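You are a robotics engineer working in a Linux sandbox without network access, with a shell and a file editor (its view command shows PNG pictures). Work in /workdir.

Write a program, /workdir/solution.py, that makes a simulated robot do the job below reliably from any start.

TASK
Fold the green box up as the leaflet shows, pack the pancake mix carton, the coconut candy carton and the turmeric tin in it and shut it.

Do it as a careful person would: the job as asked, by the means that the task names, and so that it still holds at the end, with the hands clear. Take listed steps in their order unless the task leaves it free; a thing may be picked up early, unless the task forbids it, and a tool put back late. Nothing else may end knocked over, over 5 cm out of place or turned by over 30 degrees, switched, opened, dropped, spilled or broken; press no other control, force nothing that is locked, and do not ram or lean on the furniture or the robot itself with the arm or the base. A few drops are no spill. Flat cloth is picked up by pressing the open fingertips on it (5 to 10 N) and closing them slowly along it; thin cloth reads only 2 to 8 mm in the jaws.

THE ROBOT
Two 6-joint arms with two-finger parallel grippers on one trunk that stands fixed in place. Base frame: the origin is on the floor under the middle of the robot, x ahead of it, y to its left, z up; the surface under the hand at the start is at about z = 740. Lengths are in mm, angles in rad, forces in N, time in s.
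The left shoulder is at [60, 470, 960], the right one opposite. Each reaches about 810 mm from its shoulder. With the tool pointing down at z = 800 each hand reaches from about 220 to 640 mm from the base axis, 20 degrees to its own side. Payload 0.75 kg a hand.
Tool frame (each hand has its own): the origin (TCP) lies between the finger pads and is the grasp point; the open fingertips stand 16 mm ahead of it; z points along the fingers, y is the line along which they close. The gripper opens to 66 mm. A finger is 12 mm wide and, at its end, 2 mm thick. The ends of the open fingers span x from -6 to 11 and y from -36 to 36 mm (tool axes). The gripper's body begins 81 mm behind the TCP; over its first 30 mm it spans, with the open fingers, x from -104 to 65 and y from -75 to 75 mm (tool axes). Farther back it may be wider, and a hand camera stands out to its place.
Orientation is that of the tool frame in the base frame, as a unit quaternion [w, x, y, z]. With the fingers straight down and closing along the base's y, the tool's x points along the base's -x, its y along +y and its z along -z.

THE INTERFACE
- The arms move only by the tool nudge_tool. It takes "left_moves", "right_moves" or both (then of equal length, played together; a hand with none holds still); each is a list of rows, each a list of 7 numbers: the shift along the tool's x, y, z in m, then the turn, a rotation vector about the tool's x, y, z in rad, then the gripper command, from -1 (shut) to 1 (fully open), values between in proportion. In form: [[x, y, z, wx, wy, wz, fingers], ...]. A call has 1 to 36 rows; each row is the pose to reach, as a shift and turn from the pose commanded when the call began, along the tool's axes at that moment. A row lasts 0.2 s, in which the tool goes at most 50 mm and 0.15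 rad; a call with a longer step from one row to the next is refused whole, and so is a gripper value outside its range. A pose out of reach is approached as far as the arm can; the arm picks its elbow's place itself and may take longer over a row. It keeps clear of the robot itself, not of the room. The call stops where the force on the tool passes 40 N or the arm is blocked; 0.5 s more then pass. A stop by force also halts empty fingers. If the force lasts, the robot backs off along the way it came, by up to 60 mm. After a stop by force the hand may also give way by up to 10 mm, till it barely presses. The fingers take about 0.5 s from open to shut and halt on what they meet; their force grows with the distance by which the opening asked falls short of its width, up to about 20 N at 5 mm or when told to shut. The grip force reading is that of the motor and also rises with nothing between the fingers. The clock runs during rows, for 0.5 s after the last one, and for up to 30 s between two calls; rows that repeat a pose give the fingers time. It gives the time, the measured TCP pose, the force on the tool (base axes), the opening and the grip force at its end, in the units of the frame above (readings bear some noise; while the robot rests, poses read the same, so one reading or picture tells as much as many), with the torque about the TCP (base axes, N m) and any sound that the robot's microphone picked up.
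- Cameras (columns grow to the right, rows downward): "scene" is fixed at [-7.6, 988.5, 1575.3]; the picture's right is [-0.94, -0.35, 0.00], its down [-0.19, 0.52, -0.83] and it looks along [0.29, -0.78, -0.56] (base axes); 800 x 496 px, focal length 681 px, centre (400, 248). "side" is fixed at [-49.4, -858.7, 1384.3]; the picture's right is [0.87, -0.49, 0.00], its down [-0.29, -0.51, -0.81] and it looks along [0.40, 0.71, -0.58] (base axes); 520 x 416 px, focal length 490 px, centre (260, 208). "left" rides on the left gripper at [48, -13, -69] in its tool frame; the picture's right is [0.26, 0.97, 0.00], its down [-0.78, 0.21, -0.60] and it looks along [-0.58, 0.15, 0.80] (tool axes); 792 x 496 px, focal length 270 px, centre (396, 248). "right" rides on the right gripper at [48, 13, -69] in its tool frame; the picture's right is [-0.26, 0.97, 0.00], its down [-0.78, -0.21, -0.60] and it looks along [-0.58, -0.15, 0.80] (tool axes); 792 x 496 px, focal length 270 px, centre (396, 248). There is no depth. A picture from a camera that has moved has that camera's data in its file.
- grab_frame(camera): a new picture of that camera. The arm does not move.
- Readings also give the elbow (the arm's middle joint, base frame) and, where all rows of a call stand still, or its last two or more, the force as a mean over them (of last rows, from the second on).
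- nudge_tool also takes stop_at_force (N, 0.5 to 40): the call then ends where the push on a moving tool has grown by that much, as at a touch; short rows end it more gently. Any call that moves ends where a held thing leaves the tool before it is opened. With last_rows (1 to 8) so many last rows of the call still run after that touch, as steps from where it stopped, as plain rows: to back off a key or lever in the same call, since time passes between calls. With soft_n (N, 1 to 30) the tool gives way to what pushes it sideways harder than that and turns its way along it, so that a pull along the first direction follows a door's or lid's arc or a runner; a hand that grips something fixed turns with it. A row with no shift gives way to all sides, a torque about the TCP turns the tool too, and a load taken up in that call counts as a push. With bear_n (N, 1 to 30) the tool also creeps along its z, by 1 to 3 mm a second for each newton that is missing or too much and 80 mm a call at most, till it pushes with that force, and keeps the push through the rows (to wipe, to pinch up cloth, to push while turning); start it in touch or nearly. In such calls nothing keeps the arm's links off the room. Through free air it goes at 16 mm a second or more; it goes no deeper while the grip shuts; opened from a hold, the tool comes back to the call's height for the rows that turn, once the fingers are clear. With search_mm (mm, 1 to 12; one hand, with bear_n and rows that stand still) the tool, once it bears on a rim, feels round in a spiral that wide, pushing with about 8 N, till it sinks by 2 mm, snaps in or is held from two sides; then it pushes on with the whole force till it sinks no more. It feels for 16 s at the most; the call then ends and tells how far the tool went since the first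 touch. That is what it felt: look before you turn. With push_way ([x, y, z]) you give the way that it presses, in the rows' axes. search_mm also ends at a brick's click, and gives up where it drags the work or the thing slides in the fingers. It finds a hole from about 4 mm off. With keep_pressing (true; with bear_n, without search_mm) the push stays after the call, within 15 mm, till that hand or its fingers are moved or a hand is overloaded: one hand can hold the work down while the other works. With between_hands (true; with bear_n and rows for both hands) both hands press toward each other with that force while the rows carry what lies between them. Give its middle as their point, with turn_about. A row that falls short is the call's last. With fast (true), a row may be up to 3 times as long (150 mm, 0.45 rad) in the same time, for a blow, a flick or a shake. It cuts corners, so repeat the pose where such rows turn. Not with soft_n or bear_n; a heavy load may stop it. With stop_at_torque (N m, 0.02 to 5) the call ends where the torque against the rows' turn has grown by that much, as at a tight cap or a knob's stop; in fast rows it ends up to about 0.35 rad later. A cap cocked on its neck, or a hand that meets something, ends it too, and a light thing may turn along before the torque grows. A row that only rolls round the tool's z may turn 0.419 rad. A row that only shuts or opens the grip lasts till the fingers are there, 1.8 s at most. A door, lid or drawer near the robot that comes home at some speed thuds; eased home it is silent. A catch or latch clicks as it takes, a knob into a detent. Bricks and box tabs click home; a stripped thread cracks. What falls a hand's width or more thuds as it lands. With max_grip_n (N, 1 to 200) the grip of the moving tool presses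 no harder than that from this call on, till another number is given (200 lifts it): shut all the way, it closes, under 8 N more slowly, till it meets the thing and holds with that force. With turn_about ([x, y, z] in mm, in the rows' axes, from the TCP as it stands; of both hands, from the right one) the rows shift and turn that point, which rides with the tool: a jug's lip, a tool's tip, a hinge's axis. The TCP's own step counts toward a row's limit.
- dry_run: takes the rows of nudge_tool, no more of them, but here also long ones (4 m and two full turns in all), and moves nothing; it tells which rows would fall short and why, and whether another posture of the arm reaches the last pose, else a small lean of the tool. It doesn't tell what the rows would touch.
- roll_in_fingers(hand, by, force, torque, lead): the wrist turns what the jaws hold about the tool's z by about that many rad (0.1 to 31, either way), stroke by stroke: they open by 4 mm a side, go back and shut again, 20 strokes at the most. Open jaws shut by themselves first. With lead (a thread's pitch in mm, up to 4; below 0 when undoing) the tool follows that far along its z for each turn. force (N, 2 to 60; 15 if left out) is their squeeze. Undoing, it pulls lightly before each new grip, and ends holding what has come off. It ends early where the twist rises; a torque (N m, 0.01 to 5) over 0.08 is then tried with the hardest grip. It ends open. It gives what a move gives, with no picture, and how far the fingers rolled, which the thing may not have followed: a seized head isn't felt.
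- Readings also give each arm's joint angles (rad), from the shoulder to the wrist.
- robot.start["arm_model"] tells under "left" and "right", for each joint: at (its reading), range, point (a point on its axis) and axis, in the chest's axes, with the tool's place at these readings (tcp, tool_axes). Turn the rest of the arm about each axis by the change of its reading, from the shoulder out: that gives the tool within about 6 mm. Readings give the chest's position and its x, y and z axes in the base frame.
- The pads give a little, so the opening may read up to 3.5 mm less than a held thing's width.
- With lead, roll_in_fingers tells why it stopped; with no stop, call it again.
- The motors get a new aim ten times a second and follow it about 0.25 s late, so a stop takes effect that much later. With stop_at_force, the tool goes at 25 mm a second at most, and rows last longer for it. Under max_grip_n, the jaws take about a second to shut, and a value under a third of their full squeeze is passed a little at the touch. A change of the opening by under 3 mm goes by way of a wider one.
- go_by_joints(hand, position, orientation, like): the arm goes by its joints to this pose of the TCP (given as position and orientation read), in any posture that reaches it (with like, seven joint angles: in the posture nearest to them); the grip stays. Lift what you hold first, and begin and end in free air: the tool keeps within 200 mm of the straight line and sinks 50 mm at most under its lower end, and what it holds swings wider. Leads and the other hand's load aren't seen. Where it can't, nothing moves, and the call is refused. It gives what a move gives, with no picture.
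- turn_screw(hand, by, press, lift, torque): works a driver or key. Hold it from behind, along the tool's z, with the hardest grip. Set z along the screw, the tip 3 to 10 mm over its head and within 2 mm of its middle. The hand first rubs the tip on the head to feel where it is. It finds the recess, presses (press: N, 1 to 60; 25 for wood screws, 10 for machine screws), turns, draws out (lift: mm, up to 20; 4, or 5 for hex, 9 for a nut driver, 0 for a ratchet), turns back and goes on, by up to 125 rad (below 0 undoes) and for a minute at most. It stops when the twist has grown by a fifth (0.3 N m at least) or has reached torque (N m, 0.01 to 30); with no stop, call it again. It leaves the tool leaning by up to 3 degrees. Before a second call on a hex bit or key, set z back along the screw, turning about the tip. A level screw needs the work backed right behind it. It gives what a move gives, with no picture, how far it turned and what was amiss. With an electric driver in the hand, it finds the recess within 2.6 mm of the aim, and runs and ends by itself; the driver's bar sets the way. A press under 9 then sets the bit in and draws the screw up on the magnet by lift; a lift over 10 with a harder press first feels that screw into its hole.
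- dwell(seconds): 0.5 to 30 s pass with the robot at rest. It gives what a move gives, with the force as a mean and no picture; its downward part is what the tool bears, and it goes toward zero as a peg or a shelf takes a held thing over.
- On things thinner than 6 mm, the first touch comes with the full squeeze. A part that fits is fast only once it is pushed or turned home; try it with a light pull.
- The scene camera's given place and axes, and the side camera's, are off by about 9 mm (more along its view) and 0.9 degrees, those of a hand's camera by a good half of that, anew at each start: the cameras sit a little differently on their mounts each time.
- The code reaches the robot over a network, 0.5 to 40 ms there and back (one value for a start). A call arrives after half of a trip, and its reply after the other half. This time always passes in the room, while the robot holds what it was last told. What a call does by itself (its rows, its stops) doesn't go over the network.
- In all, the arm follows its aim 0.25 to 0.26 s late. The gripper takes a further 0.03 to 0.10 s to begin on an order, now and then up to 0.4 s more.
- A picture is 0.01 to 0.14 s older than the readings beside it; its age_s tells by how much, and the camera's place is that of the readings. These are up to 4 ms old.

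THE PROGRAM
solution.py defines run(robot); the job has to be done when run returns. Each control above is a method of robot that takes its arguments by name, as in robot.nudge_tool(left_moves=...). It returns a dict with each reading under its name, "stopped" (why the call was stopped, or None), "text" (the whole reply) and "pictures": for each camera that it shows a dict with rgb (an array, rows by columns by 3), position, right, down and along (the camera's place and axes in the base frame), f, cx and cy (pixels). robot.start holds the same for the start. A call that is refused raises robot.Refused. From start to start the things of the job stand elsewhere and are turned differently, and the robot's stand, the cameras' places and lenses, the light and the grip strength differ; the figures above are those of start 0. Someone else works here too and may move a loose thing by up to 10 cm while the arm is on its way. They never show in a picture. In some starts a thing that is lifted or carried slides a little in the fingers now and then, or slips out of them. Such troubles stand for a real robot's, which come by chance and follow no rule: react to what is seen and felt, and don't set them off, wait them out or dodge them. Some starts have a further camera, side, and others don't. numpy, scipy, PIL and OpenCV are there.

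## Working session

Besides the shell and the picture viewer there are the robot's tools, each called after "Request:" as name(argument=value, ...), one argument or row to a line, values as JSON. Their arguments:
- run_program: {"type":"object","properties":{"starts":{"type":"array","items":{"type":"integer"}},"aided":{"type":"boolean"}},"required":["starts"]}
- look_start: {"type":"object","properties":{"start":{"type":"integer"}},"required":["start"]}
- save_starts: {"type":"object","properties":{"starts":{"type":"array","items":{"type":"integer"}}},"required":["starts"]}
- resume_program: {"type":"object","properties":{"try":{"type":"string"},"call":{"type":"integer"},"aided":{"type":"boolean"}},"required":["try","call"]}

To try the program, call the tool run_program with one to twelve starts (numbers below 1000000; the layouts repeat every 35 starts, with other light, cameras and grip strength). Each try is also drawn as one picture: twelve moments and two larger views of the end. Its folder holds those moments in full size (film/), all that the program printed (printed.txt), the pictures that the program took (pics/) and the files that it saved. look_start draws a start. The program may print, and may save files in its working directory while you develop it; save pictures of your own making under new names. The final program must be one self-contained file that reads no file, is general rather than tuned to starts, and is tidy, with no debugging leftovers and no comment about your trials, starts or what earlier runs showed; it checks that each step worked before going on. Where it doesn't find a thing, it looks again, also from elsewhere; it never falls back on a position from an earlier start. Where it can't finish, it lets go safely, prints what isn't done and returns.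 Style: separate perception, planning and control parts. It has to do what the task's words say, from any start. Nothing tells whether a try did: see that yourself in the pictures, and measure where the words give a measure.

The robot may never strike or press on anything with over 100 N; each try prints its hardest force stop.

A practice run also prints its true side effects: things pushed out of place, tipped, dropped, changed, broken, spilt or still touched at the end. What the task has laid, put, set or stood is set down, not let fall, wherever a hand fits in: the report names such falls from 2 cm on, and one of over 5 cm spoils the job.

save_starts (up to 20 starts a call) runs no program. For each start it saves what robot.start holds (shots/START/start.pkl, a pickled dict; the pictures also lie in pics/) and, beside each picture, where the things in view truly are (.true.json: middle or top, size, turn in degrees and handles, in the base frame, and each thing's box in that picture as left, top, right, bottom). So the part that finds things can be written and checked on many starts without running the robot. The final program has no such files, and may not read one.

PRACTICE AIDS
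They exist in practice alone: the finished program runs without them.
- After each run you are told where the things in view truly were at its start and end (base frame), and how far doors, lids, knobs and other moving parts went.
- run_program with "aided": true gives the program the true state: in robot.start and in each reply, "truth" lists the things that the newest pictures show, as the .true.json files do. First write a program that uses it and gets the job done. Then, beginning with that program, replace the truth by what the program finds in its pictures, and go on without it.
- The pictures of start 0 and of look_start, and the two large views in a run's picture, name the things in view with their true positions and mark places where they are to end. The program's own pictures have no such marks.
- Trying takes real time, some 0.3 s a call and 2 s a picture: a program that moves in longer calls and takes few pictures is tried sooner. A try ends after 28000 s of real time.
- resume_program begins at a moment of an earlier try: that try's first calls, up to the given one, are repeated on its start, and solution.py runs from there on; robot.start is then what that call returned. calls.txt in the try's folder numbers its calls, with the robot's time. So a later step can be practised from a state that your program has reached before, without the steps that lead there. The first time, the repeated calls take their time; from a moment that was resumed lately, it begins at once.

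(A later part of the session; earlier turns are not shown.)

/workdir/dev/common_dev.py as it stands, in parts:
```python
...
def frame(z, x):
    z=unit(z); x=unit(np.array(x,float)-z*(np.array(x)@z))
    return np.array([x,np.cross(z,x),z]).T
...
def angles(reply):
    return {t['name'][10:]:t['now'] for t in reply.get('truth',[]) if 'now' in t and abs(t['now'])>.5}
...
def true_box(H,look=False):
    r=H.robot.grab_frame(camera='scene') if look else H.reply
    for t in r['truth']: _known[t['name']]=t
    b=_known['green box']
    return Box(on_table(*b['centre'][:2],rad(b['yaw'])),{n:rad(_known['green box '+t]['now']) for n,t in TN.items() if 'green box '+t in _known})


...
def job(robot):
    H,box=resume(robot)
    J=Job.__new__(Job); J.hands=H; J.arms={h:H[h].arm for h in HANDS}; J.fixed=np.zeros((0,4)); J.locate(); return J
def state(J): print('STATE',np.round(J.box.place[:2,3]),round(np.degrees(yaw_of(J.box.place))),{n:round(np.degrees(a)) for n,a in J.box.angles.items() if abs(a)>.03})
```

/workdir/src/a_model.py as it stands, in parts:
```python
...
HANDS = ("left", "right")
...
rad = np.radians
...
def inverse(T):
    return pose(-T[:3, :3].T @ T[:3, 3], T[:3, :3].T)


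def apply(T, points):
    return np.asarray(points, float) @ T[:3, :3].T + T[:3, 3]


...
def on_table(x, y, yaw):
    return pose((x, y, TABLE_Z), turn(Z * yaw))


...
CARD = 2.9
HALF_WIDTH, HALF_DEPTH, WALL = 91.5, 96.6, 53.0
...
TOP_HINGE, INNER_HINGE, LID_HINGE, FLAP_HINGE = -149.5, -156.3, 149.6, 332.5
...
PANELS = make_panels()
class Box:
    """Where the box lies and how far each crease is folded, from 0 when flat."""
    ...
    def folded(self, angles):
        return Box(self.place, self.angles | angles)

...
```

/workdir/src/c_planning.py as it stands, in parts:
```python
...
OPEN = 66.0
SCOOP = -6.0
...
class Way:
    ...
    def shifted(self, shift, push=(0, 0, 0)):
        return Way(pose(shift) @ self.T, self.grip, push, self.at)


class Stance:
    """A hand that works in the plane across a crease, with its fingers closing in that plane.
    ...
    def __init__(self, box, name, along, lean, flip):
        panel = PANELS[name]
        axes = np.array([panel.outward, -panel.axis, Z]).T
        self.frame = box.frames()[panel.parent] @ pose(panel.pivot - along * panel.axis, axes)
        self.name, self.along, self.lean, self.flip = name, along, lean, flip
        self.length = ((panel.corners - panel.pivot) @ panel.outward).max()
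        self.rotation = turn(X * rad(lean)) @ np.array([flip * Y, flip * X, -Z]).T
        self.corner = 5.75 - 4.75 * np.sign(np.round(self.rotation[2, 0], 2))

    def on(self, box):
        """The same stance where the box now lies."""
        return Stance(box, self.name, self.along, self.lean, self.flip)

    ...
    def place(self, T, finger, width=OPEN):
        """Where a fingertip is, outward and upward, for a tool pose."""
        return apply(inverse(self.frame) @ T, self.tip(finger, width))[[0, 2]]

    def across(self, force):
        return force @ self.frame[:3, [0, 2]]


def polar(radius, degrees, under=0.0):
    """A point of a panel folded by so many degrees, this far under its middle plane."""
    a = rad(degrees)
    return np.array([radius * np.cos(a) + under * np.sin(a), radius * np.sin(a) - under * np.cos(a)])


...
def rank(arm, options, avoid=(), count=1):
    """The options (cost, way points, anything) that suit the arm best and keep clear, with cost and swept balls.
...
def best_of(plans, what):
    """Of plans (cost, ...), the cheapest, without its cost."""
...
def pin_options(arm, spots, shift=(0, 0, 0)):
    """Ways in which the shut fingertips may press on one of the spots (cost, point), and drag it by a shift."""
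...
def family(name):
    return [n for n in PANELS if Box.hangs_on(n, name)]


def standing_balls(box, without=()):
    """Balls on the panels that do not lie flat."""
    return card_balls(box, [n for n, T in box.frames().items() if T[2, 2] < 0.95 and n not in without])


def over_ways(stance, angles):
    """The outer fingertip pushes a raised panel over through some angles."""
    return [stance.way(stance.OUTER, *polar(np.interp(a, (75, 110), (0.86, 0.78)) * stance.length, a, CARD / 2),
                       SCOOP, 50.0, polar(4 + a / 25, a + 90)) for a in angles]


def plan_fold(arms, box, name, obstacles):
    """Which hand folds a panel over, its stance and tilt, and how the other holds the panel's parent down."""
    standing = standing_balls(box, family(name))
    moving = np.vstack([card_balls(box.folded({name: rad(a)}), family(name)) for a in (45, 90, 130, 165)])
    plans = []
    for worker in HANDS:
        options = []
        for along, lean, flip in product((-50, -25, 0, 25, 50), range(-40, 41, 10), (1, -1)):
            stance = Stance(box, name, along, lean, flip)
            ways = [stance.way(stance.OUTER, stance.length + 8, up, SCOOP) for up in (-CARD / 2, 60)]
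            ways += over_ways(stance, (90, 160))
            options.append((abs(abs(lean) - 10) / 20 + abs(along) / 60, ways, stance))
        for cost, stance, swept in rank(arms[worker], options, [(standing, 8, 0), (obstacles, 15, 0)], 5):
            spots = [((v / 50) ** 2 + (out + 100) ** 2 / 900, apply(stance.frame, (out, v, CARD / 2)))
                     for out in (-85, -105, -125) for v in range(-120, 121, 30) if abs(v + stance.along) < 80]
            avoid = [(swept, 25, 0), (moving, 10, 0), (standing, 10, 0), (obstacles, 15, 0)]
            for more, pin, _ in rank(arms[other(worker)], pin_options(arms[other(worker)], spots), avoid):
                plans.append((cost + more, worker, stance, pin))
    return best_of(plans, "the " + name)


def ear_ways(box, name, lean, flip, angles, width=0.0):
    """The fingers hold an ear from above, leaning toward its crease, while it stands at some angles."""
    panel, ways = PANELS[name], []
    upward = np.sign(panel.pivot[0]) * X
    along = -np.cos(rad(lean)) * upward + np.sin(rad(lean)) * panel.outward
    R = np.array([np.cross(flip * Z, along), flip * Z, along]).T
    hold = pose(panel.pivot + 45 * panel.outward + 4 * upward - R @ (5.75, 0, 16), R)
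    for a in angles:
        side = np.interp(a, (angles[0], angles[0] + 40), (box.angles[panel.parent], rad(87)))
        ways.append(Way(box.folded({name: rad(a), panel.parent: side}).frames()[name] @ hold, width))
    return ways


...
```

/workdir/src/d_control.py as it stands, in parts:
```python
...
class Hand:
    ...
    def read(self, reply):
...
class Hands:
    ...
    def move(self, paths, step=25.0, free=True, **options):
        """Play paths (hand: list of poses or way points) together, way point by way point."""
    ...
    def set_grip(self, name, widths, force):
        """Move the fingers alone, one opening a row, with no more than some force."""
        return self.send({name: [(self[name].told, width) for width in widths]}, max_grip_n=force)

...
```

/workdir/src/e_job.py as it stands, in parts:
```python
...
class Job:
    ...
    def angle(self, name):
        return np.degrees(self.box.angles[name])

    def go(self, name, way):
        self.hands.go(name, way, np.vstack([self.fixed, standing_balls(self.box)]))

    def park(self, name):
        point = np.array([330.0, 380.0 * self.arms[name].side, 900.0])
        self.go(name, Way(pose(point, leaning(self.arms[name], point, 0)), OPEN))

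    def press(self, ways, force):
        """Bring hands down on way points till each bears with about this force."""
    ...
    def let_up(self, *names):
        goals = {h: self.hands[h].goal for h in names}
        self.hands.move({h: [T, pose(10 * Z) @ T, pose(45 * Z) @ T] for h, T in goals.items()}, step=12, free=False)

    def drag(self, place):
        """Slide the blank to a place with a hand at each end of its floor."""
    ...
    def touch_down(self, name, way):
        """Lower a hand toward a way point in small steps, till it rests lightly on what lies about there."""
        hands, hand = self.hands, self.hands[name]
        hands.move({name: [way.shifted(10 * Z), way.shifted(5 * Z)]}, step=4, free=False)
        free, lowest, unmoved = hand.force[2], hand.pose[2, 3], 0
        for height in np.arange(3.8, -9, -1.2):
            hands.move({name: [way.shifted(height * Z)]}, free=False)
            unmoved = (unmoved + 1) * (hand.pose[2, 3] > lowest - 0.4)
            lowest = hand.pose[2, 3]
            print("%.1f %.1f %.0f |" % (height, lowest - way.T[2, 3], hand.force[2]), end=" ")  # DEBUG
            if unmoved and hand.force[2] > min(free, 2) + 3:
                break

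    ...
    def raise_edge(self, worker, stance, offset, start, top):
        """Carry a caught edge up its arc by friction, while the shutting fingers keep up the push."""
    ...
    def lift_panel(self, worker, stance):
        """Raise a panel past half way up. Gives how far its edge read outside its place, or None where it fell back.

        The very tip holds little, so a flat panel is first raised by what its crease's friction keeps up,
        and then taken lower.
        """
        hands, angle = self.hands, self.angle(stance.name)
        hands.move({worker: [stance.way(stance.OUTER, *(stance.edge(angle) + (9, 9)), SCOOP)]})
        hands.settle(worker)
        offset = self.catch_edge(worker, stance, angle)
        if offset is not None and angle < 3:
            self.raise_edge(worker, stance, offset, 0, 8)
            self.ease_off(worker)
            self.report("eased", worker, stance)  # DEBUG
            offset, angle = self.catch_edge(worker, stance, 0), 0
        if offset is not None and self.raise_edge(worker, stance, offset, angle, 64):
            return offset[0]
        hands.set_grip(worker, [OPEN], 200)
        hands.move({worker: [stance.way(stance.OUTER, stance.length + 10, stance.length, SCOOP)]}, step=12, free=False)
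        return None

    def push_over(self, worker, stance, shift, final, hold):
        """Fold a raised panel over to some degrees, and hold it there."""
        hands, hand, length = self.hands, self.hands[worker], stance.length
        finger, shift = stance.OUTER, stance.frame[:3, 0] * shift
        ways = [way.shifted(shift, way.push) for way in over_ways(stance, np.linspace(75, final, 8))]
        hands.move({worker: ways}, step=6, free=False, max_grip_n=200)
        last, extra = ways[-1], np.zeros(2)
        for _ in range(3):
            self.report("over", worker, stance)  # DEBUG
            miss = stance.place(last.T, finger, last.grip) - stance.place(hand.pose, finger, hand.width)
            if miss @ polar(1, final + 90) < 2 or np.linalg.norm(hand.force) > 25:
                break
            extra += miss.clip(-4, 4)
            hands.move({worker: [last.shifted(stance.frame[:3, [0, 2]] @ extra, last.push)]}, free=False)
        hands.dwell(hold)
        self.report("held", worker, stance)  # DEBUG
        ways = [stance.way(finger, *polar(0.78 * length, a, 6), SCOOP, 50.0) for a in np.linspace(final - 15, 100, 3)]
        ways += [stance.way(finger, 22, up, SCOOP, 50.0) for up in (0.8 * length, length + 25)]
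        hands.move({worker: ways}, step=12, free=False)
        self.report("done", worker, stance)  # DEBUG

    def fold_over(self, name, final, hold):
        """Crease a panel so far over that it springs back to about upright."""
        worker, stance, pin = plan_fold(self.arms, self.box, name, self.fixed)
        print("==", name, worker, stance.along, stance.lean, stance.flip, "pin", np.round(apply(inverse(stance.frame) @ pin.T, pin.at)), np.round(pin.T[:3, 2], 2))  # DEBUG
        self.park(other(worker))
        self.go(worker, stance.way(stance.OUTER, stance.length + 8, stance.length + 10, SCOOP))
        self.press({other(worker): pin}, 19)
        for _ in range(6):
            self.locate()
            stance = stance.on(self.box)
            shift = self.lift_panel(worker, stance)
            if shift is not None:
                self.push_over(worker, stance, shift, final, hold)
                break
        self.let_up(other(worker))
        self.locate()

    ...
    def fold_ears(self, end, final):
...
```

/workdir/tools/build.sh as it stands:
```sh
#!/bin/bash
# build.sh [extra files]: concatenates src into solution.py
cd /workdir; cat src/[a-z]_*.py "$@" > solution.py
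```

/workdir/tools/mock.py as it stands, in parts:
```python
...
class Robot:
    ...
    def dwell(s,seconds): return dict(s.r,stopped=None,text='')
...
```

```bash
cd /workdir
tail -3 runs/035_start12/calls.txt; ls runs/035_start12/pics | tail -3; cat dev/e9.py | head -60
```

```text
213 467.1 s nudge_tool
214 468.6 s nudge_tool
215 468.6 s grab_frame
245_scene.png
258_scene.json
258_scene.png
LEN={'near side':53.4,'far side':53.4,'near wing':42,'far wing':42,'flap':44.5,'inner':51}
O=1
def park(H,h):
    sg=1 if h=='left' else -1
    H.go(h,pose([330,sg*400,930],DOWN))
def press(H,h,way,f):
    H.go(h,way.shifted(12*Z)); g=f*.6
    H.move({h:[way,way.shifted(0*Z,-Z*g/2),way.shifted(0*Z,-Z*g)]},step=6,free=False)
    for k in range(3):
        if abs(H[h].force[2]-f)<3: break
        g+=np.clip((f-H[h].force[2])*.8,-6,8); H.move({h:[way.shifted(0*Z,-Z*g)]},free=False)
    print('pin',H[h].force,round(g,1))
def release(H,h):
    g=H[h]; H.move({h:[Way(g.goal),Way(pose(10*Z)@g.goal),Way(pose(70*Z)@g.goal)]},step=15,free=False)
def setup(H,h,name,along,tilt,pinf=24):
    hand=H[h]; L=LEN[name]; box=true_box(H)
    kids=[n for n in PANELS if Box.hangs_on(n,name)]
    standing=card_balls(box,[n for n in PANELS if n not in kids and box.frames()[n][2,2]<.9])
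    options=[]
    for lean,flip in product(range(-40,41,10),(1,-1)):
        S=Stance(box,name,along,lean,flip)
        ways=[S.way(O,L+8,-1.45,tilt),S.way(O,L+8,60,tilt)]
        options.append((abs(abs(lean)-10)/20,ways,S))
    S,swept=choose(hand.arm,options,[(standing,8,0)],name)
    hinge=S.frame
    spots=[((abs(v)/40)**2+abs(u+110)/60,apply(hinge,(u,v,1.45))) for u in (-85,-110,-135,-160) for v in (-90,-60,-30,0,30,60,90) if abs(v+along)<82]
    pw=plan_pin(H[other(h)].arm,spots,[(swept,25,0),(standing,10,0)])
    print('==',name,S.lean,S.flip,tilt,'pin at',np.round(apply(inverse(hinge)@pw.T,pw.at)))
    H.go(h,S.way(O,L+8,50,tilt)); H.look(h)
    press(H,other(h),pw,pinf)
    return S
def trial(H,h,name,S,tilt,method,F,top=30,da=2):
    hand=H[h]; L=LEN[name]; box=true_box(H); S=Stance(box,name,S.along,S.lean,S.flip)
    print('--',name,method,F,tilt)
    z=[0]
    def rep(t):
        b=true_box(H); a=b.angles[name]; p=S.place(hand.pose,O,hand.width); sh=apply(inverse(S.frame)@Stance(b,name,S.along,0,1).frame,[0,0,0])
        d=p-(sh[0],z[0]+1.45); r=d@(np.cos(a),np.sin(a)); u=d@(-np.sin(a),np.cos(a))
        print(t,'tip',np.round(p,1),'r,u %.1f %.1f'%(r,u),'F',np.round(S.across(hand.force)),'ang %.1f'%np.degrees(a),np.round(sh[:2],1))
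        return np.degrees(a)
    H.move({h:[S.way(O,L+7,8,tilt)]}); H.settle(h); rep('air')
    H.move({h:[S.way(O,L+3.5,0,tilt),S.way(O,L+3.5,-.5,tilt,push=(0,-4))]},step=4,free=False)
    z[0]=S.place(hand.pose,O)[1]; rep('down')
    W=lambda a,f=0,g=0,r=0: S.way(O,*(polar(L+r,a)+(0,z[0])),tilt,push=polar(-f,a)+(0,-g))
    if method=='strain':
        H.move({h:[W(0,F/2,6),W(0,F,6)]},free=False,slew=.004); rep('edge')
        for g in (3,0): H.move({h:[W(0,F,g)]},free=False,slew=.004); rep('ease')
        for a in np.arange(1,top,da):
            H.move({h:[W(a,F)]},free=False,slew=.004)
            if rep(a)<a-7: break
    if method=='bear':
        H.move({h:[W(0,3,6),W(0,5,6)]},free=False,slew=.004); rep('edge')
        for aa in ((0,0,0,.5,1,1.5,2,3,4),(5,6,7,8,9,10),(12,14,16,18),(20,23,26,30)):
            d=hand.arm.tool(hand.told)[:3,:3].T@(S.frame[:3,[0,2]]@polar(-1,aa[-1]/2))
            H.move({h:[W(a,5) for a in aa]},free=False,slew=.004,bear_n=F,push_way=[float(v) for v in d])
            if rep(aa[-1])<aa[-1]-7: break
        print(H.reply['text'][:300])
        hand.told=hand.aim=hand.q; hand.way=np.zeros(6); hand.strain=np.zeros(6)
    H.move({h:[Way(hand.goal,66),S.way(O,L+8,25,tilt)]},step=8,free=False); return rep('off')
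def run(robot):
```

```bash
cd /workdir; python3 - <<'E'
import cv2,glob
f=sorted(glob.glob('runs/035_start12/pics/*scene.png'))[-1]
im=cv2.imread(f); cv2.imwrite('tmp/v.png',cv2.resize(im[100:400,280:680],None,fx=2,fy=2,interpolation=cv2.INTER_CUBIC))
E
```

```text
(no output)
```

View /workdir/tmp/v.png

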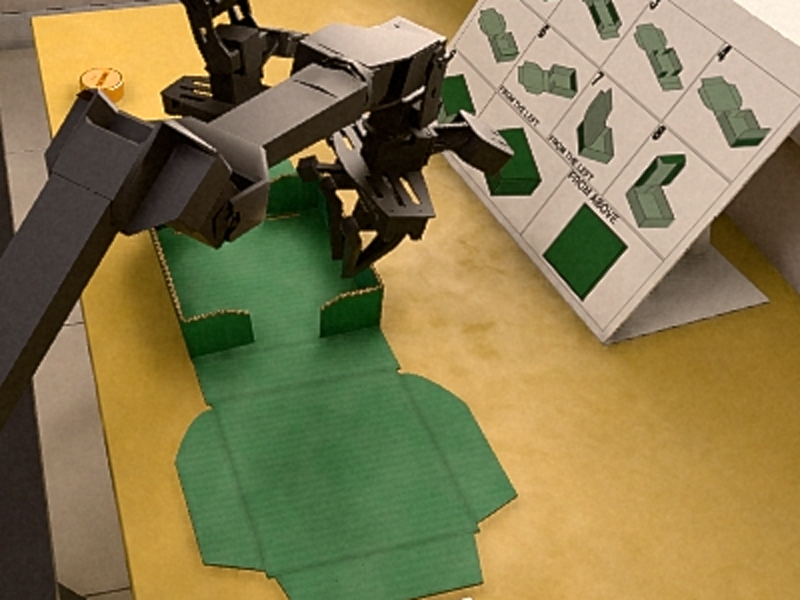

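```bash
cd /workdir; python3 - <<'E'
s=open('/workdir/src/c_planning.py').read()
s=s.replace('''        self.length = ((panel.corners - panel.pivot) @ panel.outward).max()
''','''        rim = panel.edge_points - panel.pivot
        self.length = (rim @ panel.outward)[np.abs(rim @ panel.axis + along) < 4].max()
''')
s+='''

def wall_point(front, curl, radius):
    """A point on the inner wall's outer face, with the front wall and the two creases above it at some degrees."""
    return (polar(-TOP_HINGE - HALF_DEPTH, front) + polar(TOP_HINGE - INNER_HINGE, front + curl / 2)
            + polar(radius, front + curl, CARD / 2))


def rolling_ways(stance, front, curl):
    """From under the inner wall's edge, one fingertip rolls it over while the other brings the front wall up."""
    edge = wall_point(front, curl, 51)
    low = max(edge[1] - 19, 5)
    ways = [stance.way(stance.INNER, edge[0] + out, low, -45, 0.0) for out in (10, (low - edge[1]) / 3)]
    for a, b, width in ((10, 62, 10), (25, 75, 36), (42, 85, 44), (60, 90, 44)):
        if a > front + 5:
            ways.append(stance.way(stance.INNER, *wall_point(a, b, 31), -45, width))
    for a, b, radius in ((78, 98, 36), (90, 110, 30), (90, 135, 27), (90, 160, 24), (90, 180, 22)):
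        inner, outer = wall_point(a, b, 31), polar(radius, a, CARD / 2)
        span = outer - inner
        ways.append(stance.way(stance.INNER, *inner, np.degrees(np.arctan2(span[1], span[0])), np.linalg.norm(span)))
    return ways


def plan_front(arms, box, obstacles):
    """The left hand's stance at the front wall, and the right hand's hold on the floor."""
    standing, options = standing_balls(box, family("front")), []
    for lean, flip in product(range(-30, 31, 10), (1, -1)):
        stance = Stance(box, "front", 0, lean, flip)
        ways = [stance.way(stance.OUTER, 118, 0, SCOOP)] + rolling_ways(stance, 0, 40)
        options.append((abs(lean) / 15, ways, stance))
    stance, swept = best_of(rank(arms["left"], options, [(standing, 5, 0), (obstacles, 15, 0)]), "the front wall")
    spots = [((y / 70) ** 2, apply(box.place, (0, y, CARD))) for y in (0, 20, 45, 70)]
    avoid = [(swept, 20, 0), (standing, 10, 0), (obstacles, 15, 0)]
    return stance, best_of(rank(arms["right"], pin_options(arms["right"], spots), avoid), "holding the box")[0]
'''
open('/workdir/src/c_planning.py','w').write(s)
s=open('/workdir/src/e_job.py').read()
s+='''
    def curl_inner_wall(self, stance):
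        """Crease the inner wall till its edge stands well off the table."""
        inner = Stance(self.box, "inner", 0, stance.lean, stance.flip)
        self.go("left", inner.way(inner.OUTER, inner.length + 8, inner.length + 10, SCOOP))
        for _ in range(6):
            self.locate()
            inner = inner.on(self.box)
            if self.lift_panel("left", inner) is not None:
                ways = [inner.way(inner.OUTER, out, 47, SCOOP, 50.0, (-4, 0)) for out in (18, 2, 30, 58)]
                self.hands.move({"left": ways[:2]}, step=6, free=False, max_grip_n=200)
                self.report("curled", "left", inner)  # DEBUG
                self.hands.move({"left": [way.shifted(0 * Z) for way in ways[2:]] + [ways[-1].shifted(25 * Z)]}, step=10, free=False)
                return

    def fold_front(self):
        hands = self.hands
        stance, pin = plan_front(self.arms, self.box, self.fixed)
        print("== front", stance.lean, stance.flip, "pin", np.round(apply(inverse(self.box.place) @ pin.T, pin.at)), np.round(pin.T[:3, 2], 2))  # DEBUG
        self.park("left")
        self.press({"right": pin}, 19)
        self.curl_inner_wall(stance)
        self.locate()
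        state(self)  # DEBUG
        stance = stance.on(self.box)
        ways = rolling_ways(stance, self.angle("front"), self.angle("top") + self.angle("inner"))
        self.go("left", ways[0].shifted(30 * Z + 15 * stance.frame[:3, 0]))
        hands.move({"left": ways[:1]}, step=10)
        for way in ways[1:]:
            hands.move({"left": [way]}, step=6, free=False)
            b = true_box(hands, True); print("inner", np.round(stance.on(b).place(hands["left"].pose, -1, hands["left"].width)), "w%.0f" % hands["left"].width, "F", np.round(stance.across(hands["left"].force)), [round(np.degrees(b.angles[n])) for n in ("front", "top", "inner", "near side", "far side", "near front ear", "far front ear")], np.round(b.place[:2, 3]))  # DEBUG
        hands.set_grip("left", [0.0] * 5, 200)
        print("squeezed", hands["left"].width, hands.reply["text"][-400:])  # DEBUG
        hands.set_grip("left", [14, 20, 30.0, 30.0], 200)
        self.let_up(*HANDS)
        self.locate()
'''
open('/workdir/src/e_job.py','w').write(s)
E
cat > dev/e15.py <<'E'
def run(robot):
    J=job(robot)
    state(J)
    if os.environ.get('MOCK'): Job.catch_edge=lambda *a:np.zeros(2); Job.raise_edge=lambda *a:True
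    J.fold_front(); state(J)
E
tools/build.sh dev/common_dev.py dev/e15.py; N=24 python3 tools/mock.py runs/035_start12 214
```

```text
resumed at 468.60_407.9_-91.1.pkl off 0.00
STATE [408.   0.] -178 {'near side': 82, 'near front ear': 83, 'near back ear': 88, 'far side': 92, 'far front ear': 84, 'far back ear': 89}
  plan the front wall 0.0
  plan holding the box 1.4
== front 0 1 pin [-0. 45.  3.] [ 0.11  0.13 -0.98]
press {'right': (array([ 2.6,  2.1, -0.9]), np.float64(43.4))}
eased tip [59.5  7.2] r,u 59.5 7.2 F [-0. -2.] ang -0.0 [0. 0.]
curled tip [-0.  40.5] r,u -0.0 40.5 F [-0. -2.] ang -0.0 [0. 0.]
STATE [408.   0.] -178 {'near side': 82, 'near front ear': 83, 'near back ear': 88, 'far side': 92, 'far front ear': 84, 'far back ear': 89}
inner [116.   2.] w0 F [ 0. -2.] [0, 0, 0, 82, 92, 83, 84] [408.   0.]
inner [69. 43.] w10 F [ 0. -2.] [0, 0, 0, 82, 92, 83, 84] [408.   0.]
inner [48. 60.] w36 F [ 0. -2.] [0, 0, 0, 82, 92, 83, 84] [408.   0.]
inner [24. 62.] w44 F [ 0. -2.] [0, 0, 0, 82, 92, 83, 84] [408.   0.]
inner [-0. 63.] w44 F [ 0. -2.] [0, 0, 0, 82, 92, 83, 84] [408.   0.]
inner [-22.  54.] w42 F [ 0. -2.] [0, 0, 0, 82, 92, 83, 84] [408.   0.]
inner [-33.  40.] w41 F [ 0. -2.] [0, 0, 0, 82, 92, 83, 84] [408.   0.]
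inner [-27.  27.] w32 F [ 0. -2.] [0, 0, 0, 82, 92, 83, 84] [408.   0.]
inner [-17.  17.] w20 F [ 0. -2.] [0, 0, 0, 82, 92, 83, 84] [408.   0.]
inner [-6. 14.] w10 F [ 0. -2.] [0, 0, 0, 82, 92, 83, 84] [408.   0.]
squeezed 0.0 
STATE [408.   0.] -178 {'near side': 82, 'near front ear': 83, 'near back ear': 88, 'far side': 92, 'far front ear': 84, 'far back ear': 89}

mock time 44 calls 43
```

Request:
resume_program(
  try="runs/035_start12",
  call=214,
  aided=true,
)

```text
start 12: the program ran to its end; ended at 554 s after 57 calls; force stops 0; side effects: kit box inner is still touched; picture: runs/036_start12/film.png
truly, at the start (base frame, mm): green box middle [459.0, 78.0, 741.0], turned -175.0 degrees; pancake mix carton middle [408.0, -432.0, 752.0], turned -172.0 degrees; green box inside top [459.0, 76.0, 743.0], turned -175.0 degrees; coconut candy carton middle [631.0, 349.0, 750.0], turned -27.0 degrees; turmeric tin middle [300.0, 374.0, 751.0], turned -114.0 degrees; green box right back ear middle [353.0, -55.0, 741.0], turned to 0.0 degrees (shut 90.0, open 0.0); green box right lid wing middle [374.0, -176.0, 741.0], turned to 0.0 degrees (shut 90.0, open 0.0); green box back wall middle [470.0, -45.0, 741.0], turned to -0.0 degrees (shut 90.0, open 0.0); green box right front ear middle [330.0, 189.0, 741.0], turned to -0.0 degrees (shut 90.0, open 0.0); green box right side middle [341.0, 67.0, 741.0], turned to 0.0 degrees (shut 90.0, open 0.0); green box lid middle [481.0, -162.0, 741.0], turned to 0.0 degrees (shut 90.0, open 0.0); green box inner wall middle [441.0, 260.0, 741.0], turned to -0.0 degrees (shut 90.0, open 0.0); green box wall top middle [444.0, 230.0, 741.0], turned to -0.0 degrees (shut 90.0, open 0.0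); green box front wall middle [447.0, 201.0, 741.0], turned to -0.0 degrees (shut 90.0, open 0.0); green box lid flap middle [492.0, -275.0, 741.0], turned to 0.0 degrees (shut 90.0, open 0.0); green box left back ear middle [588.0, -33.0, 741.0], turned to 0.0 degrees (shut 90.0, open 0.0)
truly, at the end (base frame, mm): green box middle [408.0, 8.0, 754.0], turned -179.0 degrees; pancake mix carton middle [408.0, -432.0, 752.0], turned -172.0 degrees; green box inside top [408.0, 6.0, 755.0], turned -179.0 degrees; coconut candy carton middle [631.0, 349.0, 750.0], turned -27.0 degrees; green box wall top middle [406.0, 101.0, 818.0], turned to 75.9 degrees (shut 90.0, open 0.0); green box inner wall middle [407.0, 75.0, 805.0], turned to 46.1 degrees (shut 90.0, open 0.0); green box front wall middle [406.0, 104.0, 791.0], turned to 83.7 degrees (shut 90.0, open 0.0); green box left front ear middle [468.0, 99.0, 790.0], turned to 89.2 degrees (shut 90.0, open 0.0); green box left back ear middle [472.0, -87.0, 770.0], turned to 88.3 degrees (shut 90.0, open 0.0); green box right back ear middle [348.0, -91.0, 771.0], turned to 87.3 degrees (shut 90.0, open 0.0); green box back wall middle [411.0, -115.0, 743.0], turned to 3.4 degrees (shut 90.0, open 0.0); green box left side middle [500.0, 7.0, 780.0], turned to 90.0 degrees (shut 90.0, open 0.0); green box right side middle [316.0, 3.0, 780.0], turned to 89.1 degrees (shut 90.0, open 0.0); green box lid middle [413.0, -233.0, 741.0], turned to 2.5 degrees (shut 90.0, open 0.0); green box left lid wing middle [521.0, -234.0, 742.0], turned to 0.1 degrees (shut 90.0, open 0.0); green box right lid wing middle [305.0, -239.0, 742.0], turned to 0.1 degrees (shut 90.0, open 0.0)
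truly, parts that move: green box right back ear turns from 90 (shut) to 0 (open) degrees: 0 at the start, -19.5 to 158.7 on the way, 87.3 at the end; green box right lid wing turns from 90 (shut) to 0 (open) degrees: 0 at the start, 0 to 0.1 on the way, 0.1 at the end; green box back wall turns from 90 (shut) to 0 (open) degrees: -0 at the start, -0.1 to 3.4 on the way, 3.4 at the end; green box right front ear turns from 90 (shut) to 0 (open) degrees: -0 at the start, -0 to 116.7 on the way, 89.2 at the end; green box right side turns from 90 (shut) to 0 (open) degrees: 0 at the start, 0 to 91.6 on the way, 89.1 at the end; green box lid turns from 90 (shut) to 0 (open) degrees: 0 at the start, -0.1 to 2.6 on the way, 2.5 at the end; green box inner wall turns from 90 (shut) to 0 (open) degrees: -0 at the start, -0 to 59.5 on the way, 46.1 at the end; green box wall top turns from 90 (shut) to 0 (open) degrees: -0 at the start, -0 to 95.8 on the way, 75.9 at the end
resumed at 468.60_407.7_-91.2.pkl off 0.30
STATE [408.   0.] -178 {'near side': 82, 'near back ear': 88, 'far side': 92, 'far front ear': 84, 'far back ear': 89}
  plan the front wall 0.0
  plan holding the box 1.4
== front 0 1 pin [-0. 45.  3.] [ 0.11  0.13 -0.98]
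press {'right': (array([ 1.7,  1.1, 18.8]), 11.4)}
3.8 5.3 2 | 2.6 3.8 2 | 1.4 2.7 2 | 0.2 0.8 2 | -1.0 0.7 1 | -2.2 0.4 5 | edge w54 tip [50.1 -1. ] r,u 50.1 -1.0 F [ 6. 11.] ang -0.0 [-0.  0.]
raised w49 tip [49.4 -0.3] r,u 49.4 -1.0 F [ 5. -3.] ang 0.9 [-0. -0.]
eased tip [49.   9.9] r,u 49.2 9.1 F [-2. -1.] ang 0.9 [0. 0.]
3.8 1.7 2 | 2.6 -0.0 1 | 1.4 -0.1 7 | edge w39 tip [50.9 -1. ] r,u 50.9 -1.6 F [ 6. 12.] ang 0.7 [-1.  0.]
raised w22 tip [36.2  6.5] r,u 36.7 -2.2 F [6. 1.] ang 13.7 [-7. -4.]
curled tip [31.4  6.1] r,u 31.9 -1.4 F [6. 1.] ang 13.5 [-7. -4.]
STATE [409.  -2.] -179 {'top': 23, 'inner': 2, 'near side': 82, 'near front ear': 83, 'near back ear': 88, 'far side': 91, 'far front ear': 84, 'far back ear': 89}
inner [100.   5.] w0 F [0. 2.] [0, 23, 2, 82, 91, 83, 84] [409.  -2.]
inner [71. 42.] w8 F [ 2. -2.] [10, 47, 11, 82, 91, 83, 84] [409.  -3.]
inner [51. 60.] w35 F [ 4. -2.] [26, 54, 12, 82, 90, 83, 85] [409.  -3.]
inner [26. 68.] w44 F [4. 2.] [40, 66, 12, 82, 89, 83, 86] [409.  -3.]
inner [ 2. 70.] w44 F [4. 4.] [57, 73, 12, 82, 89, 83, 87] [409.  -3.]
inner [-24.  63.] w43 F [3. 6.] [77, 78, 12, 82, 89, 98, 89] [409.  -3.]
inner [-37.  54.] w42 F [3. 7.] [90, 82, 12, 89, 89, 117, 90] [409.  -3.]
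inner [-35.  51.] w36 F [ 9. 17.] [90, 84, 14, 92, 89, 116, 90] [409.  -3.]
inner [-35.  51.] w35 F [ 8. 22.] [90, 82, 17, 92, 89, 115, 90] [409.  -3.]
inner [-35.  51.] w35 F [ 3. 22.] [90, 81, 19, 92, 89, 115, 90] [409.  -3.]
squeezed 29.0 ight_mean force: [1.63, -1.4, 17.29]
right_moment: [0.09, 0.04, -0.05]
right_grip_width: 0.0
right_gripper_force: 26.2
right_joint angles: [0.885, 0.822, 0.0, 1.328, -0.035, 0.812, 1.559]
right_elbow: [224.9, -269.1, 1120.9]
left joints allow a turn about the tool's z of: [3.84, -2.094]
chest position: [-0.7, 0.1, 960.0]
chest axes: [[1.0, 0.0, 0.0007], [0.0, 1.0, -0.0001], [-0.0007, 0.0001, 1.0]]
STATE [408.   8.] -179 {'front': 84, 'top': 76, 'inner': 46, 'back': 3, 'lid': 2, 'near side': 89, 'near front ear': 115, 'near back ear': 87, 'far side': 90, 'far front ear': 89, 'far back ear': 88}
```

```bash
cd /workdir
python3 - <<'E'
s=open('/workdir/src/c_planning.py').read()
s=s.replace('''        rim = panel.edge_points - panel.pivot
''','''        rim = np.vstack([PANELS[n].edge_points for n in family(name)]) - panel.pivot
''')
s=s.replace('''polar(TOP_HINGE - INNER_HINGE, front + curl / 2)''','''polar(TOP_HINGE - INNER_HINGE, front + min(0.85 * curl, 90))''')
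s=s.replace("(box.angles[panel.parent], rad(87))","(min(box.angles[panel.parent], rad(93)), rad(90))")
i=s.index('def over_ways'); j=s.index('def plan_fold')
s=s[:i]+'''def over_ways(stance, angles):
    """The outer fingertip pushes a raised panel over through some angles."""
    return [stance.way(stance.OUTER, *polar(stance.length - 8, a, CARD / 2), SCOOP, 50.0, polar(5, a + 90))
            for a in angles]


'''+s[j:]
open('/workdir/src/c_planning.py','w').write(s)
s=open('/workdir/src/e_job.py').read()
s=s.replace('''inner = Stance(self.box, "inner", 0,''','''inner = Stance(self.box, "top", 0,''')
s=s.replace('''inner.way(inner.OUTER, out, 47, SCOOP, 50.0, (-4, 0)) for out in (18, 2, 30, 58)]''','''inner.way(inner.OUTER, out, 49, SCOOP, 50.0, (-4, 0)) for out in (20, 8, 35, 64)]''')
s=s.replace('''        hands.set_grip("left", [14, 20, 30.0, 30.0], 200)
        self.let_up(*HANDS)
''','''        hands.set_grip("left", [14, 20, 30, 45, OPEN, OPEN], 200)
        self.let_up("left")
        self.let_up("right")
''').replace('''hands.reply["text"][-400:])''','''hands.reply["text"][:200])''')
i=s.index('    def push_over'); j=s.index('    def fold_over')
s=s[:i]+'''    def push_over(self, worker, stance, offset, final, hold):
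        """Fold a raised panel over to some degrees, and hold it there. The fingertip reads off by the offset."""
        hands, hand, finger = self.hands, self.hands[worker], stance.OUTER
        plane, radius = stance.frame[:3, [0, 2]], stance.length - 8

        def tip():
            return stance.place(hand.pose, finger, hand.width) - offset

        ways = [way.shifted(plane @ offset, way.push) for way in over_ways(stance, np.linspace(75, 132, 6))]
        hands.move({worker: ways}, step=6, free=False, max_grip_n=200)
        self.report("over", worker, stance)  # DEBUG
        aim, push, goal = polar(radius, 132, CARD / 2), 5.0, polar(radius, final, CARD / 2)
        aim += (aim - tip()).clip(-5, 5) * (1, 0)
        for _ in range(8):
            miss = tip()[1] - goal[1]
            if miss < 1 or np.linalg.norm(hand.force) > 29:
                break
            step = min(0.8 * miss + 1.5, 10)
            aim += step * np.array([-0.45, -1])
            hands.move({worker: [stance.way(finger, *(aim + offset), SCOOP, 50.0, (-3, -push))]}, step=4, free=False)
            self.report("down", worker, stance)  # DEBUG
        hands.dwell(hold)
        self.report("held", worker, stance)  # DEBUG
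        ways = [stance.way(finger, *polar(radius - 3, a, 6), SCOOP, 50.0) for a in np.linspace(final - 15, 100, 3)]
        ways += [stance.way(finger, 22, up, SCOOP, 50.0) for up in (radius, stance.length + 25)]
        hands.move({worker: ways}, step=12, free=False)
        self.report("done", worker, stance)  # DEBUG

'''+s[j:]
s=s.replace('''            return offset[0]
''','''            return np.array([offset[0], offset[1] if angle < 20 else 0.0])
''')
s=s.replace('''            shift = self.lift_panel(worker, stance)
            if shift is not None:
                self.push_over(worker, stance, shift, final, hold)''','''            offset = self.lift_panel(worker, stance)
            if offset is not None:
                self.push_over(worker, stance, offset, final, hold)''')
s=s.replace('''            print("%.1f %.1f %.0f |" % (height, lowest - way.T[2, 3], hand.force[2]), end=" ")  # DEBUG
''','')
s=s.replace('''        if offset is not None and self.raise_edge(worker, stance, offset, angle, 64):
            return np.array([offset[0], offset[1] if angle < 20 else 0.0])
''','''        if offset is not None and self.raise_edge(worker, stance, offset, angle, 64):
            return np.array([offset[0], offset[1] + stance.edge(angle)[1] + CARD / 2 if angle < 20 else 0.0])
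''')
open('/workdir/src/e_job.py','w').write(s)
E
cat > dev/e15.py <<'E'
def run(robot):
    J=job(robot)
    state(J)
    if os.environ.get('MOCK'): Job.catch_edge=lambda *a:np.zeros(2); Job.raise_edge=lambda *a:True;Job.locate=lambda s:None; J.box=Box(on_table(400,0,np.pi))
    J.let_up('right')
    J.drag(on_table(388,-5,rad(179))); state(J)
    J.fold_over('far side',163,2); state(J)
    J.fold_over('near side',163,2); state(J)
    if os.environ.get('MOCK'): J.box=J.box.folded({'near side':1.6,'far side':1.6})
    J.fold_ears('front',154); state(J)
    J.fold_ears('back',160); state(J)
    J.fold_front(); state(J)
E
tools/build.sh dev/common_dev.py dev/e15.py; N=3 python3 tools/mock.py runs/023_start12 46
```

```text
squeezed 0.0 
STATE [400.   0.] 180 {'near side': 92, 'far side': 92}

mock time 246 calls 140
```

Request:
resume_program(
  try="runs/023_start12",
  call=46,
  aided=true,
)

```text
start 12: the program crashed; ended at 428 s after 177 calls; force stops 0; side effects: none; picture: runs/037_start12/film.png
truly, at the start (base frame, mm): green box middle [459.0, 78.0, 741.0], turned -175.0 degrees; pancake mix carton middle [408.0, -432.0, 752.0], turned -172.0 degrees; green box inside top [459.0, 76.0, 743.0], turned -175.0 degrees; coconut candy carton middle [631.0, 349.0, 750.0], turned -27.0 degrees; turmeric tin middle [300.0, 374.0, 751.0], turned -114.0 degrees; green box right back ear middle [353.0, -55.0, 741.0], turned to 0.0 degrees (shut 90.0, open 0.0); green box right lid wing middle [374.0, -176.0, 741.0], turned to 0.0 degrees (shut 90.0, open 0.0); green box back wall middle [470.0, -45.0, 741.0], turned to -0.0 degrees (shut 90.0, open 0.0); green box right front ear middle [330.0, 189.0, 741.0], turned to -0.0 degrees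 (shut 90.0, open 0.0); green box right side middle [341.0, 67.0, 741.0], turned to 0.0 degrees (shut 90.0, open 0.0); green box lid middle [481.0, -162.0, 741.0], turned to 0.0 degrees (shut 90.0, open 0.0); green box inner wall middle [441.0, 260.0, 741.0], turned to -0.0 degrees (shut 90.0, open 0.0); green box wall top middle [444.0, 230.0, 741.0], turned to -0.0 degrees (shut 90.0, open 0.0); green box front wall middle [447.0, 201.0, 741.0], turned to -0.0 degrees (shut 90.0, open 0.0); green box lid flap middle [492.0, -275.0, 741.0], turned to 0.0 degrees (shut 90.0, open 0.0); green box left back ear middle [588.0, -33.0, 741.0], turned to 0.0 degrees (shut 90.0, open 0.0)
truly, at the end (base frame, mm): green box middle [383.0, 6.0, 741.0], turned -158.0 degrees; pancake mix carton middle [408.0, -432.0, 752.0], turned -172.0 degrees; green box inside top [384.0, 5.0, 743.0], turned -158.0 degrees; coconut candy carton middle [631.0, 349.0, 750.0], turned -27.0 degrees; turmeric tin middle [300.0, 374.0, 751.0], turned -114.0 degrees; green box right side middle [297.0, -29.0, 768.0], turned to 86.8 degrees (shut 90.0, open 0.0); green box front wall middle [337.0, 120.0, 742.0], turned to 0.0 degrees (shut 90.0, open 0.0); green box right back ear middle [326.0, -144.0, 767.0], turned to -32.8 degrees (shut 90.0, open 0.0); green box left side middle [493.0, 50.0, 742.0], turned to 0.0 degrees (shut 90.0, open 0.0); green box wall top middle [325.0, 148.0, 742.0], turned to 0.4 degrees (shut 90.0, open 0.0); green box left front ear middle [446.0, 164.0, 742.0], turned to 0.1 degrees (shut 90.0, open 0.0); green box inner wall middle [314.0, 175.0, 742.0], turned to -0.0 degrees (shut 90.0, open 0.0); green box right front ear middle [238.0, 74.0, 767.0],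 turned to -32.8 degrees (shut 90.0, open 0.0); green box back wall middle [429.0, -108.0, 741.0], turned to -0.0 degrees (shut 90.0, open 0.0); green box left back ear middle [538.0, -63.0, 742.0], turned to 0.1 degrees (shut 90.0, open 0.0); green box right lid wing middle [375.0, -261.0, 742.0], turned to 0.1 degrees (shut 90.0, open 0.0)
truly, parts that move: green box right back ear turns from 90 (shut) to 0 (open) degrees: 0 at the start, -68.2 to 0.1 on the way, -32.8 at the end; green box right lid wing turns from 90 (shut) to 0 (open) degrees: 0 at the start, 0 to 0.2 on the way, 0.1 at the end; green box back wall turns from 90 (shut) to 0 (open) degrees: -0 at the start, -0 to 0.1 on the way, -0 at the end; green box right front ear turns from 90 (shut) to 0 (open) degrees: -0 at the start, -68.2 to -0 on the way, -32.8 at the end; green box right side turns from 90 (shut) to 0 (open) degrees: 0 at the start, 0 to 158 on the way, 86.8 at the end; green box lid turns from 90 (shut) to 0 (open) degrees: 0 at the start, -0.1 to 0.1 on the way, -0.1 at the end; green box inner wall turns from 90 (shut) to 0 (open) degrees: -0 at the start, -0 to -0 on the way, -0 at the end; green box wall top turns from 90 (shut) to 0 (open) degrees: -0 at the start, -0 to 0.7 on the way, 0.4 at the end
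.2 53.0 F [ 2. -2.] ang 0.2 [-8. 10.]
edge w26 tip [52.1  3. ] r,u 52.1 1.9 F [5. 0.] ang 1.2 [0. 0.]
raised w26 tip [50.5 12.6] r,u 51.0 10.0 F [ 5. -3.] ang 2.9 [-4.  4.]
eased tip [67.  10.6] r,u 67.0 10.6 F [-0.  0.] ang 0.0 [-4.  4.]
edge w11 tip [52.6  3.8] r,u 52.6 3.8 F [5. 2.] ang 0.0 [-4.  3.]
edge w27 tip [53.7  2.3] r,u 53.7 2.0 F [4. 2.] ang 0.4 [-1.  2.]
raised w13 tip [33.1 12.5] r,u 33.1 12.5 F [ 3. -2.] ang 0.0 [-4.  5.]
eased tip [59.3  9.5] r,u 59.3 9.5 F [ 1. -0.] ang 0.0 [-4.  5.]
edge w18 tip [52.7  2.5] r,u 52.7 2.5 F [5. 4.] ang -0.0 [-4.  5.]
STATE [378.   7.] -159 {}
  plan the near side 4.1
== near side right 25 -20 -1 pin [-125.  -60.    1.] [ 0.21 -0.27 -0.94]
press {'left': (array([ 0.7,  0.5, 17.8]), 11.4)}
edge w51 tip [50.6  1.8] r,u 50.6 1.8 F [ 6. 12.] ang 0.0 [0. 0.]
raised w33 tip [39.7 12.5] r,u 39.8 12.0 F [ 0. -1.] ang 0.8 [0. 0.]
eased tip [54.3 11.7] r,u 54.5 10.9 F [ 0. -2.] ang 0.8 [0. 0.]
edge w32 tip [50.1  1.6] r,u 50.1 1.1 F [ 8. 14.] ang 0.6 [0. 0.]
raised w15 tip [10.7 50.4] r,u 51.5 0.8 F [7. 1.] ang 77.1 [-5.  2.]
over tip [-25.9  36.3] r,u 44.6 -1.0 F [6. 5.] ang 126.8 [-5.  2.]
down tip [-31.6  26.9] r,u 41.4 -1.2 F [13. 12.] ang 141.3 [-5.  2.]
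down tip [-35.2  22.3] r,u 41.7 -1.2 F [19. 20.] ang 149.3 [-5.  2.]
held tip [-37.9  17.3] r,u 41.6 -1.9 F [10. 10.] ang 158.0 [-5.  2.]
done tip [27.6 79.2] r,u 80.6 -23.3 F [ 0. -2.] ang 86.9 [-5.  2.]
STATE [383.   6.] -158 {'near side': 87, 'near front ear': -33, 'near back ear': -33}
  plan the near front ear 1.6
Traceback (most recent call last):
  File "solution.py", line 1311, in run
    J.fold_ears('front',154); state(J)
    ~~~~~~~~~~~^^^^^^^^^^^^^
  File "solution.py", line 1149, in fold_ears
    worker, holds, pin = plan_ears(self.arms, self.box, end, self.fixed)
                         ~~~~~~~~~^^^^^^^^^^^^^^^^^^^^^^^^^^^^^^^^^^^^^^
  File "solution.py", line 709, in plan_ears
    holds[name], balls = best_of(rank(arms[worker], options, [(obstacles, 15, 0)]), "the " + name)
                         ~~~~~~~^^^^^^^^^^^^^^^^^^^^^^^^^^^^^^^^^^^^^^^^^^^^^^^^^^^^^^^^^^^^^^^^^^
  File "solution.py", line 597, in best_of
    raise Failed(f"no arm posture was found for {what}")
<run_path>.Failed: no arm posture was found for the far front ear
```

```bash
cd /workdir; head -42 runs/037_start12/printed.txt | cut -c1-120
```

```text
resumed at 88.90_554.3_44.0.pkl off 0.30
STATE [436.  48.] -177 {}
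  plan sliding the blank 0.1
  plan sliding the blank 0.1
press {'left': (array([ 0.2, -1.1, 15.6]), 7.8), 'right': (array([ 1.5,  2.8, 14.1]), 7.8)}
dragged [array([ 0.5,  7.3, 13.3]), array([3.1, 1.8, 2.9])]
STATE [401.   1.] -179 {}
  plan the far side 6.3
== far side left 50 -40 -1 pin [-105.  -60.    1.] [ 0.2   0.28 -0.94]
press {'right': (array([ 1.5,  0.2, 16.5]), 11.4)}
edge w31 tip [52.9  1.8] r,u 52.9 1.8 F [5. 4.] ang -0.0 [-2.  1.]
raised w24 tip [39.6 13.3] r,u 39.6 13.3 F [ 7. -2.] ang 0.0 [-8.  6.]
eased tip [60.6 11.4] r,u 60.6 11.4 F [-1. -0.] ang 0.0 [-8.  6.]
edge w22 tip [53.5  2.4] r,u 53.5 2.2 F [3. 1.] ang 0.2 [-9.  8.]
raised w0 tip [-2.4 54.3] r,u -2.4 54.3 F [ 4. -2.] ang 0.0 [-10.   9.]
edge w26 tip [53.   2.5] r,u 53.1 1.7 F [5. 2.] ang 0.8 [-4.  3.]
raised w26 tip [52.1 11.3] r,u 53.2 2.0 F [11. -5.] ang 10.1 [-9.  8.]
eased tip [72.3  9.2] r,u 72.3 9.2 F [-1.  0.] ang 0.0 [-9.  8.]
edge w10 tip [52.7  3.5] r,u 52.7 3.5 F [6. 2.] ang 0.0 [-9.  8.]
edge w34 tip [53.8  1.9] r,u 53.8 1.7 F [4. 2.] ang 0.2 [-2.  2.]
raised w14 tip [33.1 12.9] r,u 33.2 12.8 F [ 3. -2.] ang 0.1 [-5.  5.]
eased tip [58.9 10.5] r,u 59.0 10.4 F [-0.  0.] ang 0.1 [-5.  5.]
edge w23 tip [52.8  2.4] r,u 52.8 1.9 F [3. 2.] ang 0.6 [-5.  5.]
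raised w0 tip [ 1.  53.8] r,u 1.0 53.8 F [ 3. -1.] ang 0.0 [-9.  9.]
edge w33 tip [53.5  3.8] r,u 53.6 2.5 F [4. 1.] ang 1.4 [-1.  2.]
raised w19 tip [35.9 13.2] r,u 35.9 13.1 F [ 3. -3.] ang 0.1 [-5.  5.]
eased tip [58.8  9.8] r,u 58.8 9.7 F [-1. -1.] ang 0.1 [-5.  5.]
edge w26 tip [53.   2.2] r,u 53.0 1.9 F [4. 1.] ang 0.3 [-5.  5.]
raised w0 tip [-0.4 53. ] r,u -0.2 53.0 F [ 2. -2.] ang 0.2 [-8. 10.]
edge w26 tip [52.1  3. ] r,u 52.1 1.9 F [5. 0.] ang 1.2 [0. 0.]
raised w26 tip [50.5 12.6] r,u 51.0 10.0 F [ 5. -3.] ang 2.9 [-4.  4.]
eased tip [67.  10.6] r,u 67.0 10.6 F [-0.  0.] ang 0.0 [-4.  4.]
edge w11 tip [52.6  3.8] r,u 52.6 3.8 F [5. 2.] ang 0.0 [-4.  3.]
edge w27 tip [53.7  2.3] r,u 53.7 2.0 F [4. 2.] ang 0.4 [-1.  2.]
raised w13 tip [33.1 12.5] r,u 33.1 12.5 F [ 3. -2.] ang 0.0 [-4.  5.]
eased tip [59.3  9.5] r,u 59.3 9.5 F [ 1. -0.] ang 0.0 [-4.  5.]
edge w18 tip [52.7  2.5] r,u 52.7 2.5 F [5. 4.] ang -0.0 [-4.  5.]
STATE [378.   7.] -159 {}
  plan the near side 4.1
== near side right 25 -20 -1 pin [-125.  -60.    1.] [ 0.21 -0.27 -0.94]
press {'left': (array([ 0.7,  0.5, 17.8]), 11.4)}
edge w51 tip [50.6  1.8] r,u 50.6 1.8 F [ 6. 12.] ang 0.0 [0. 0.]
```

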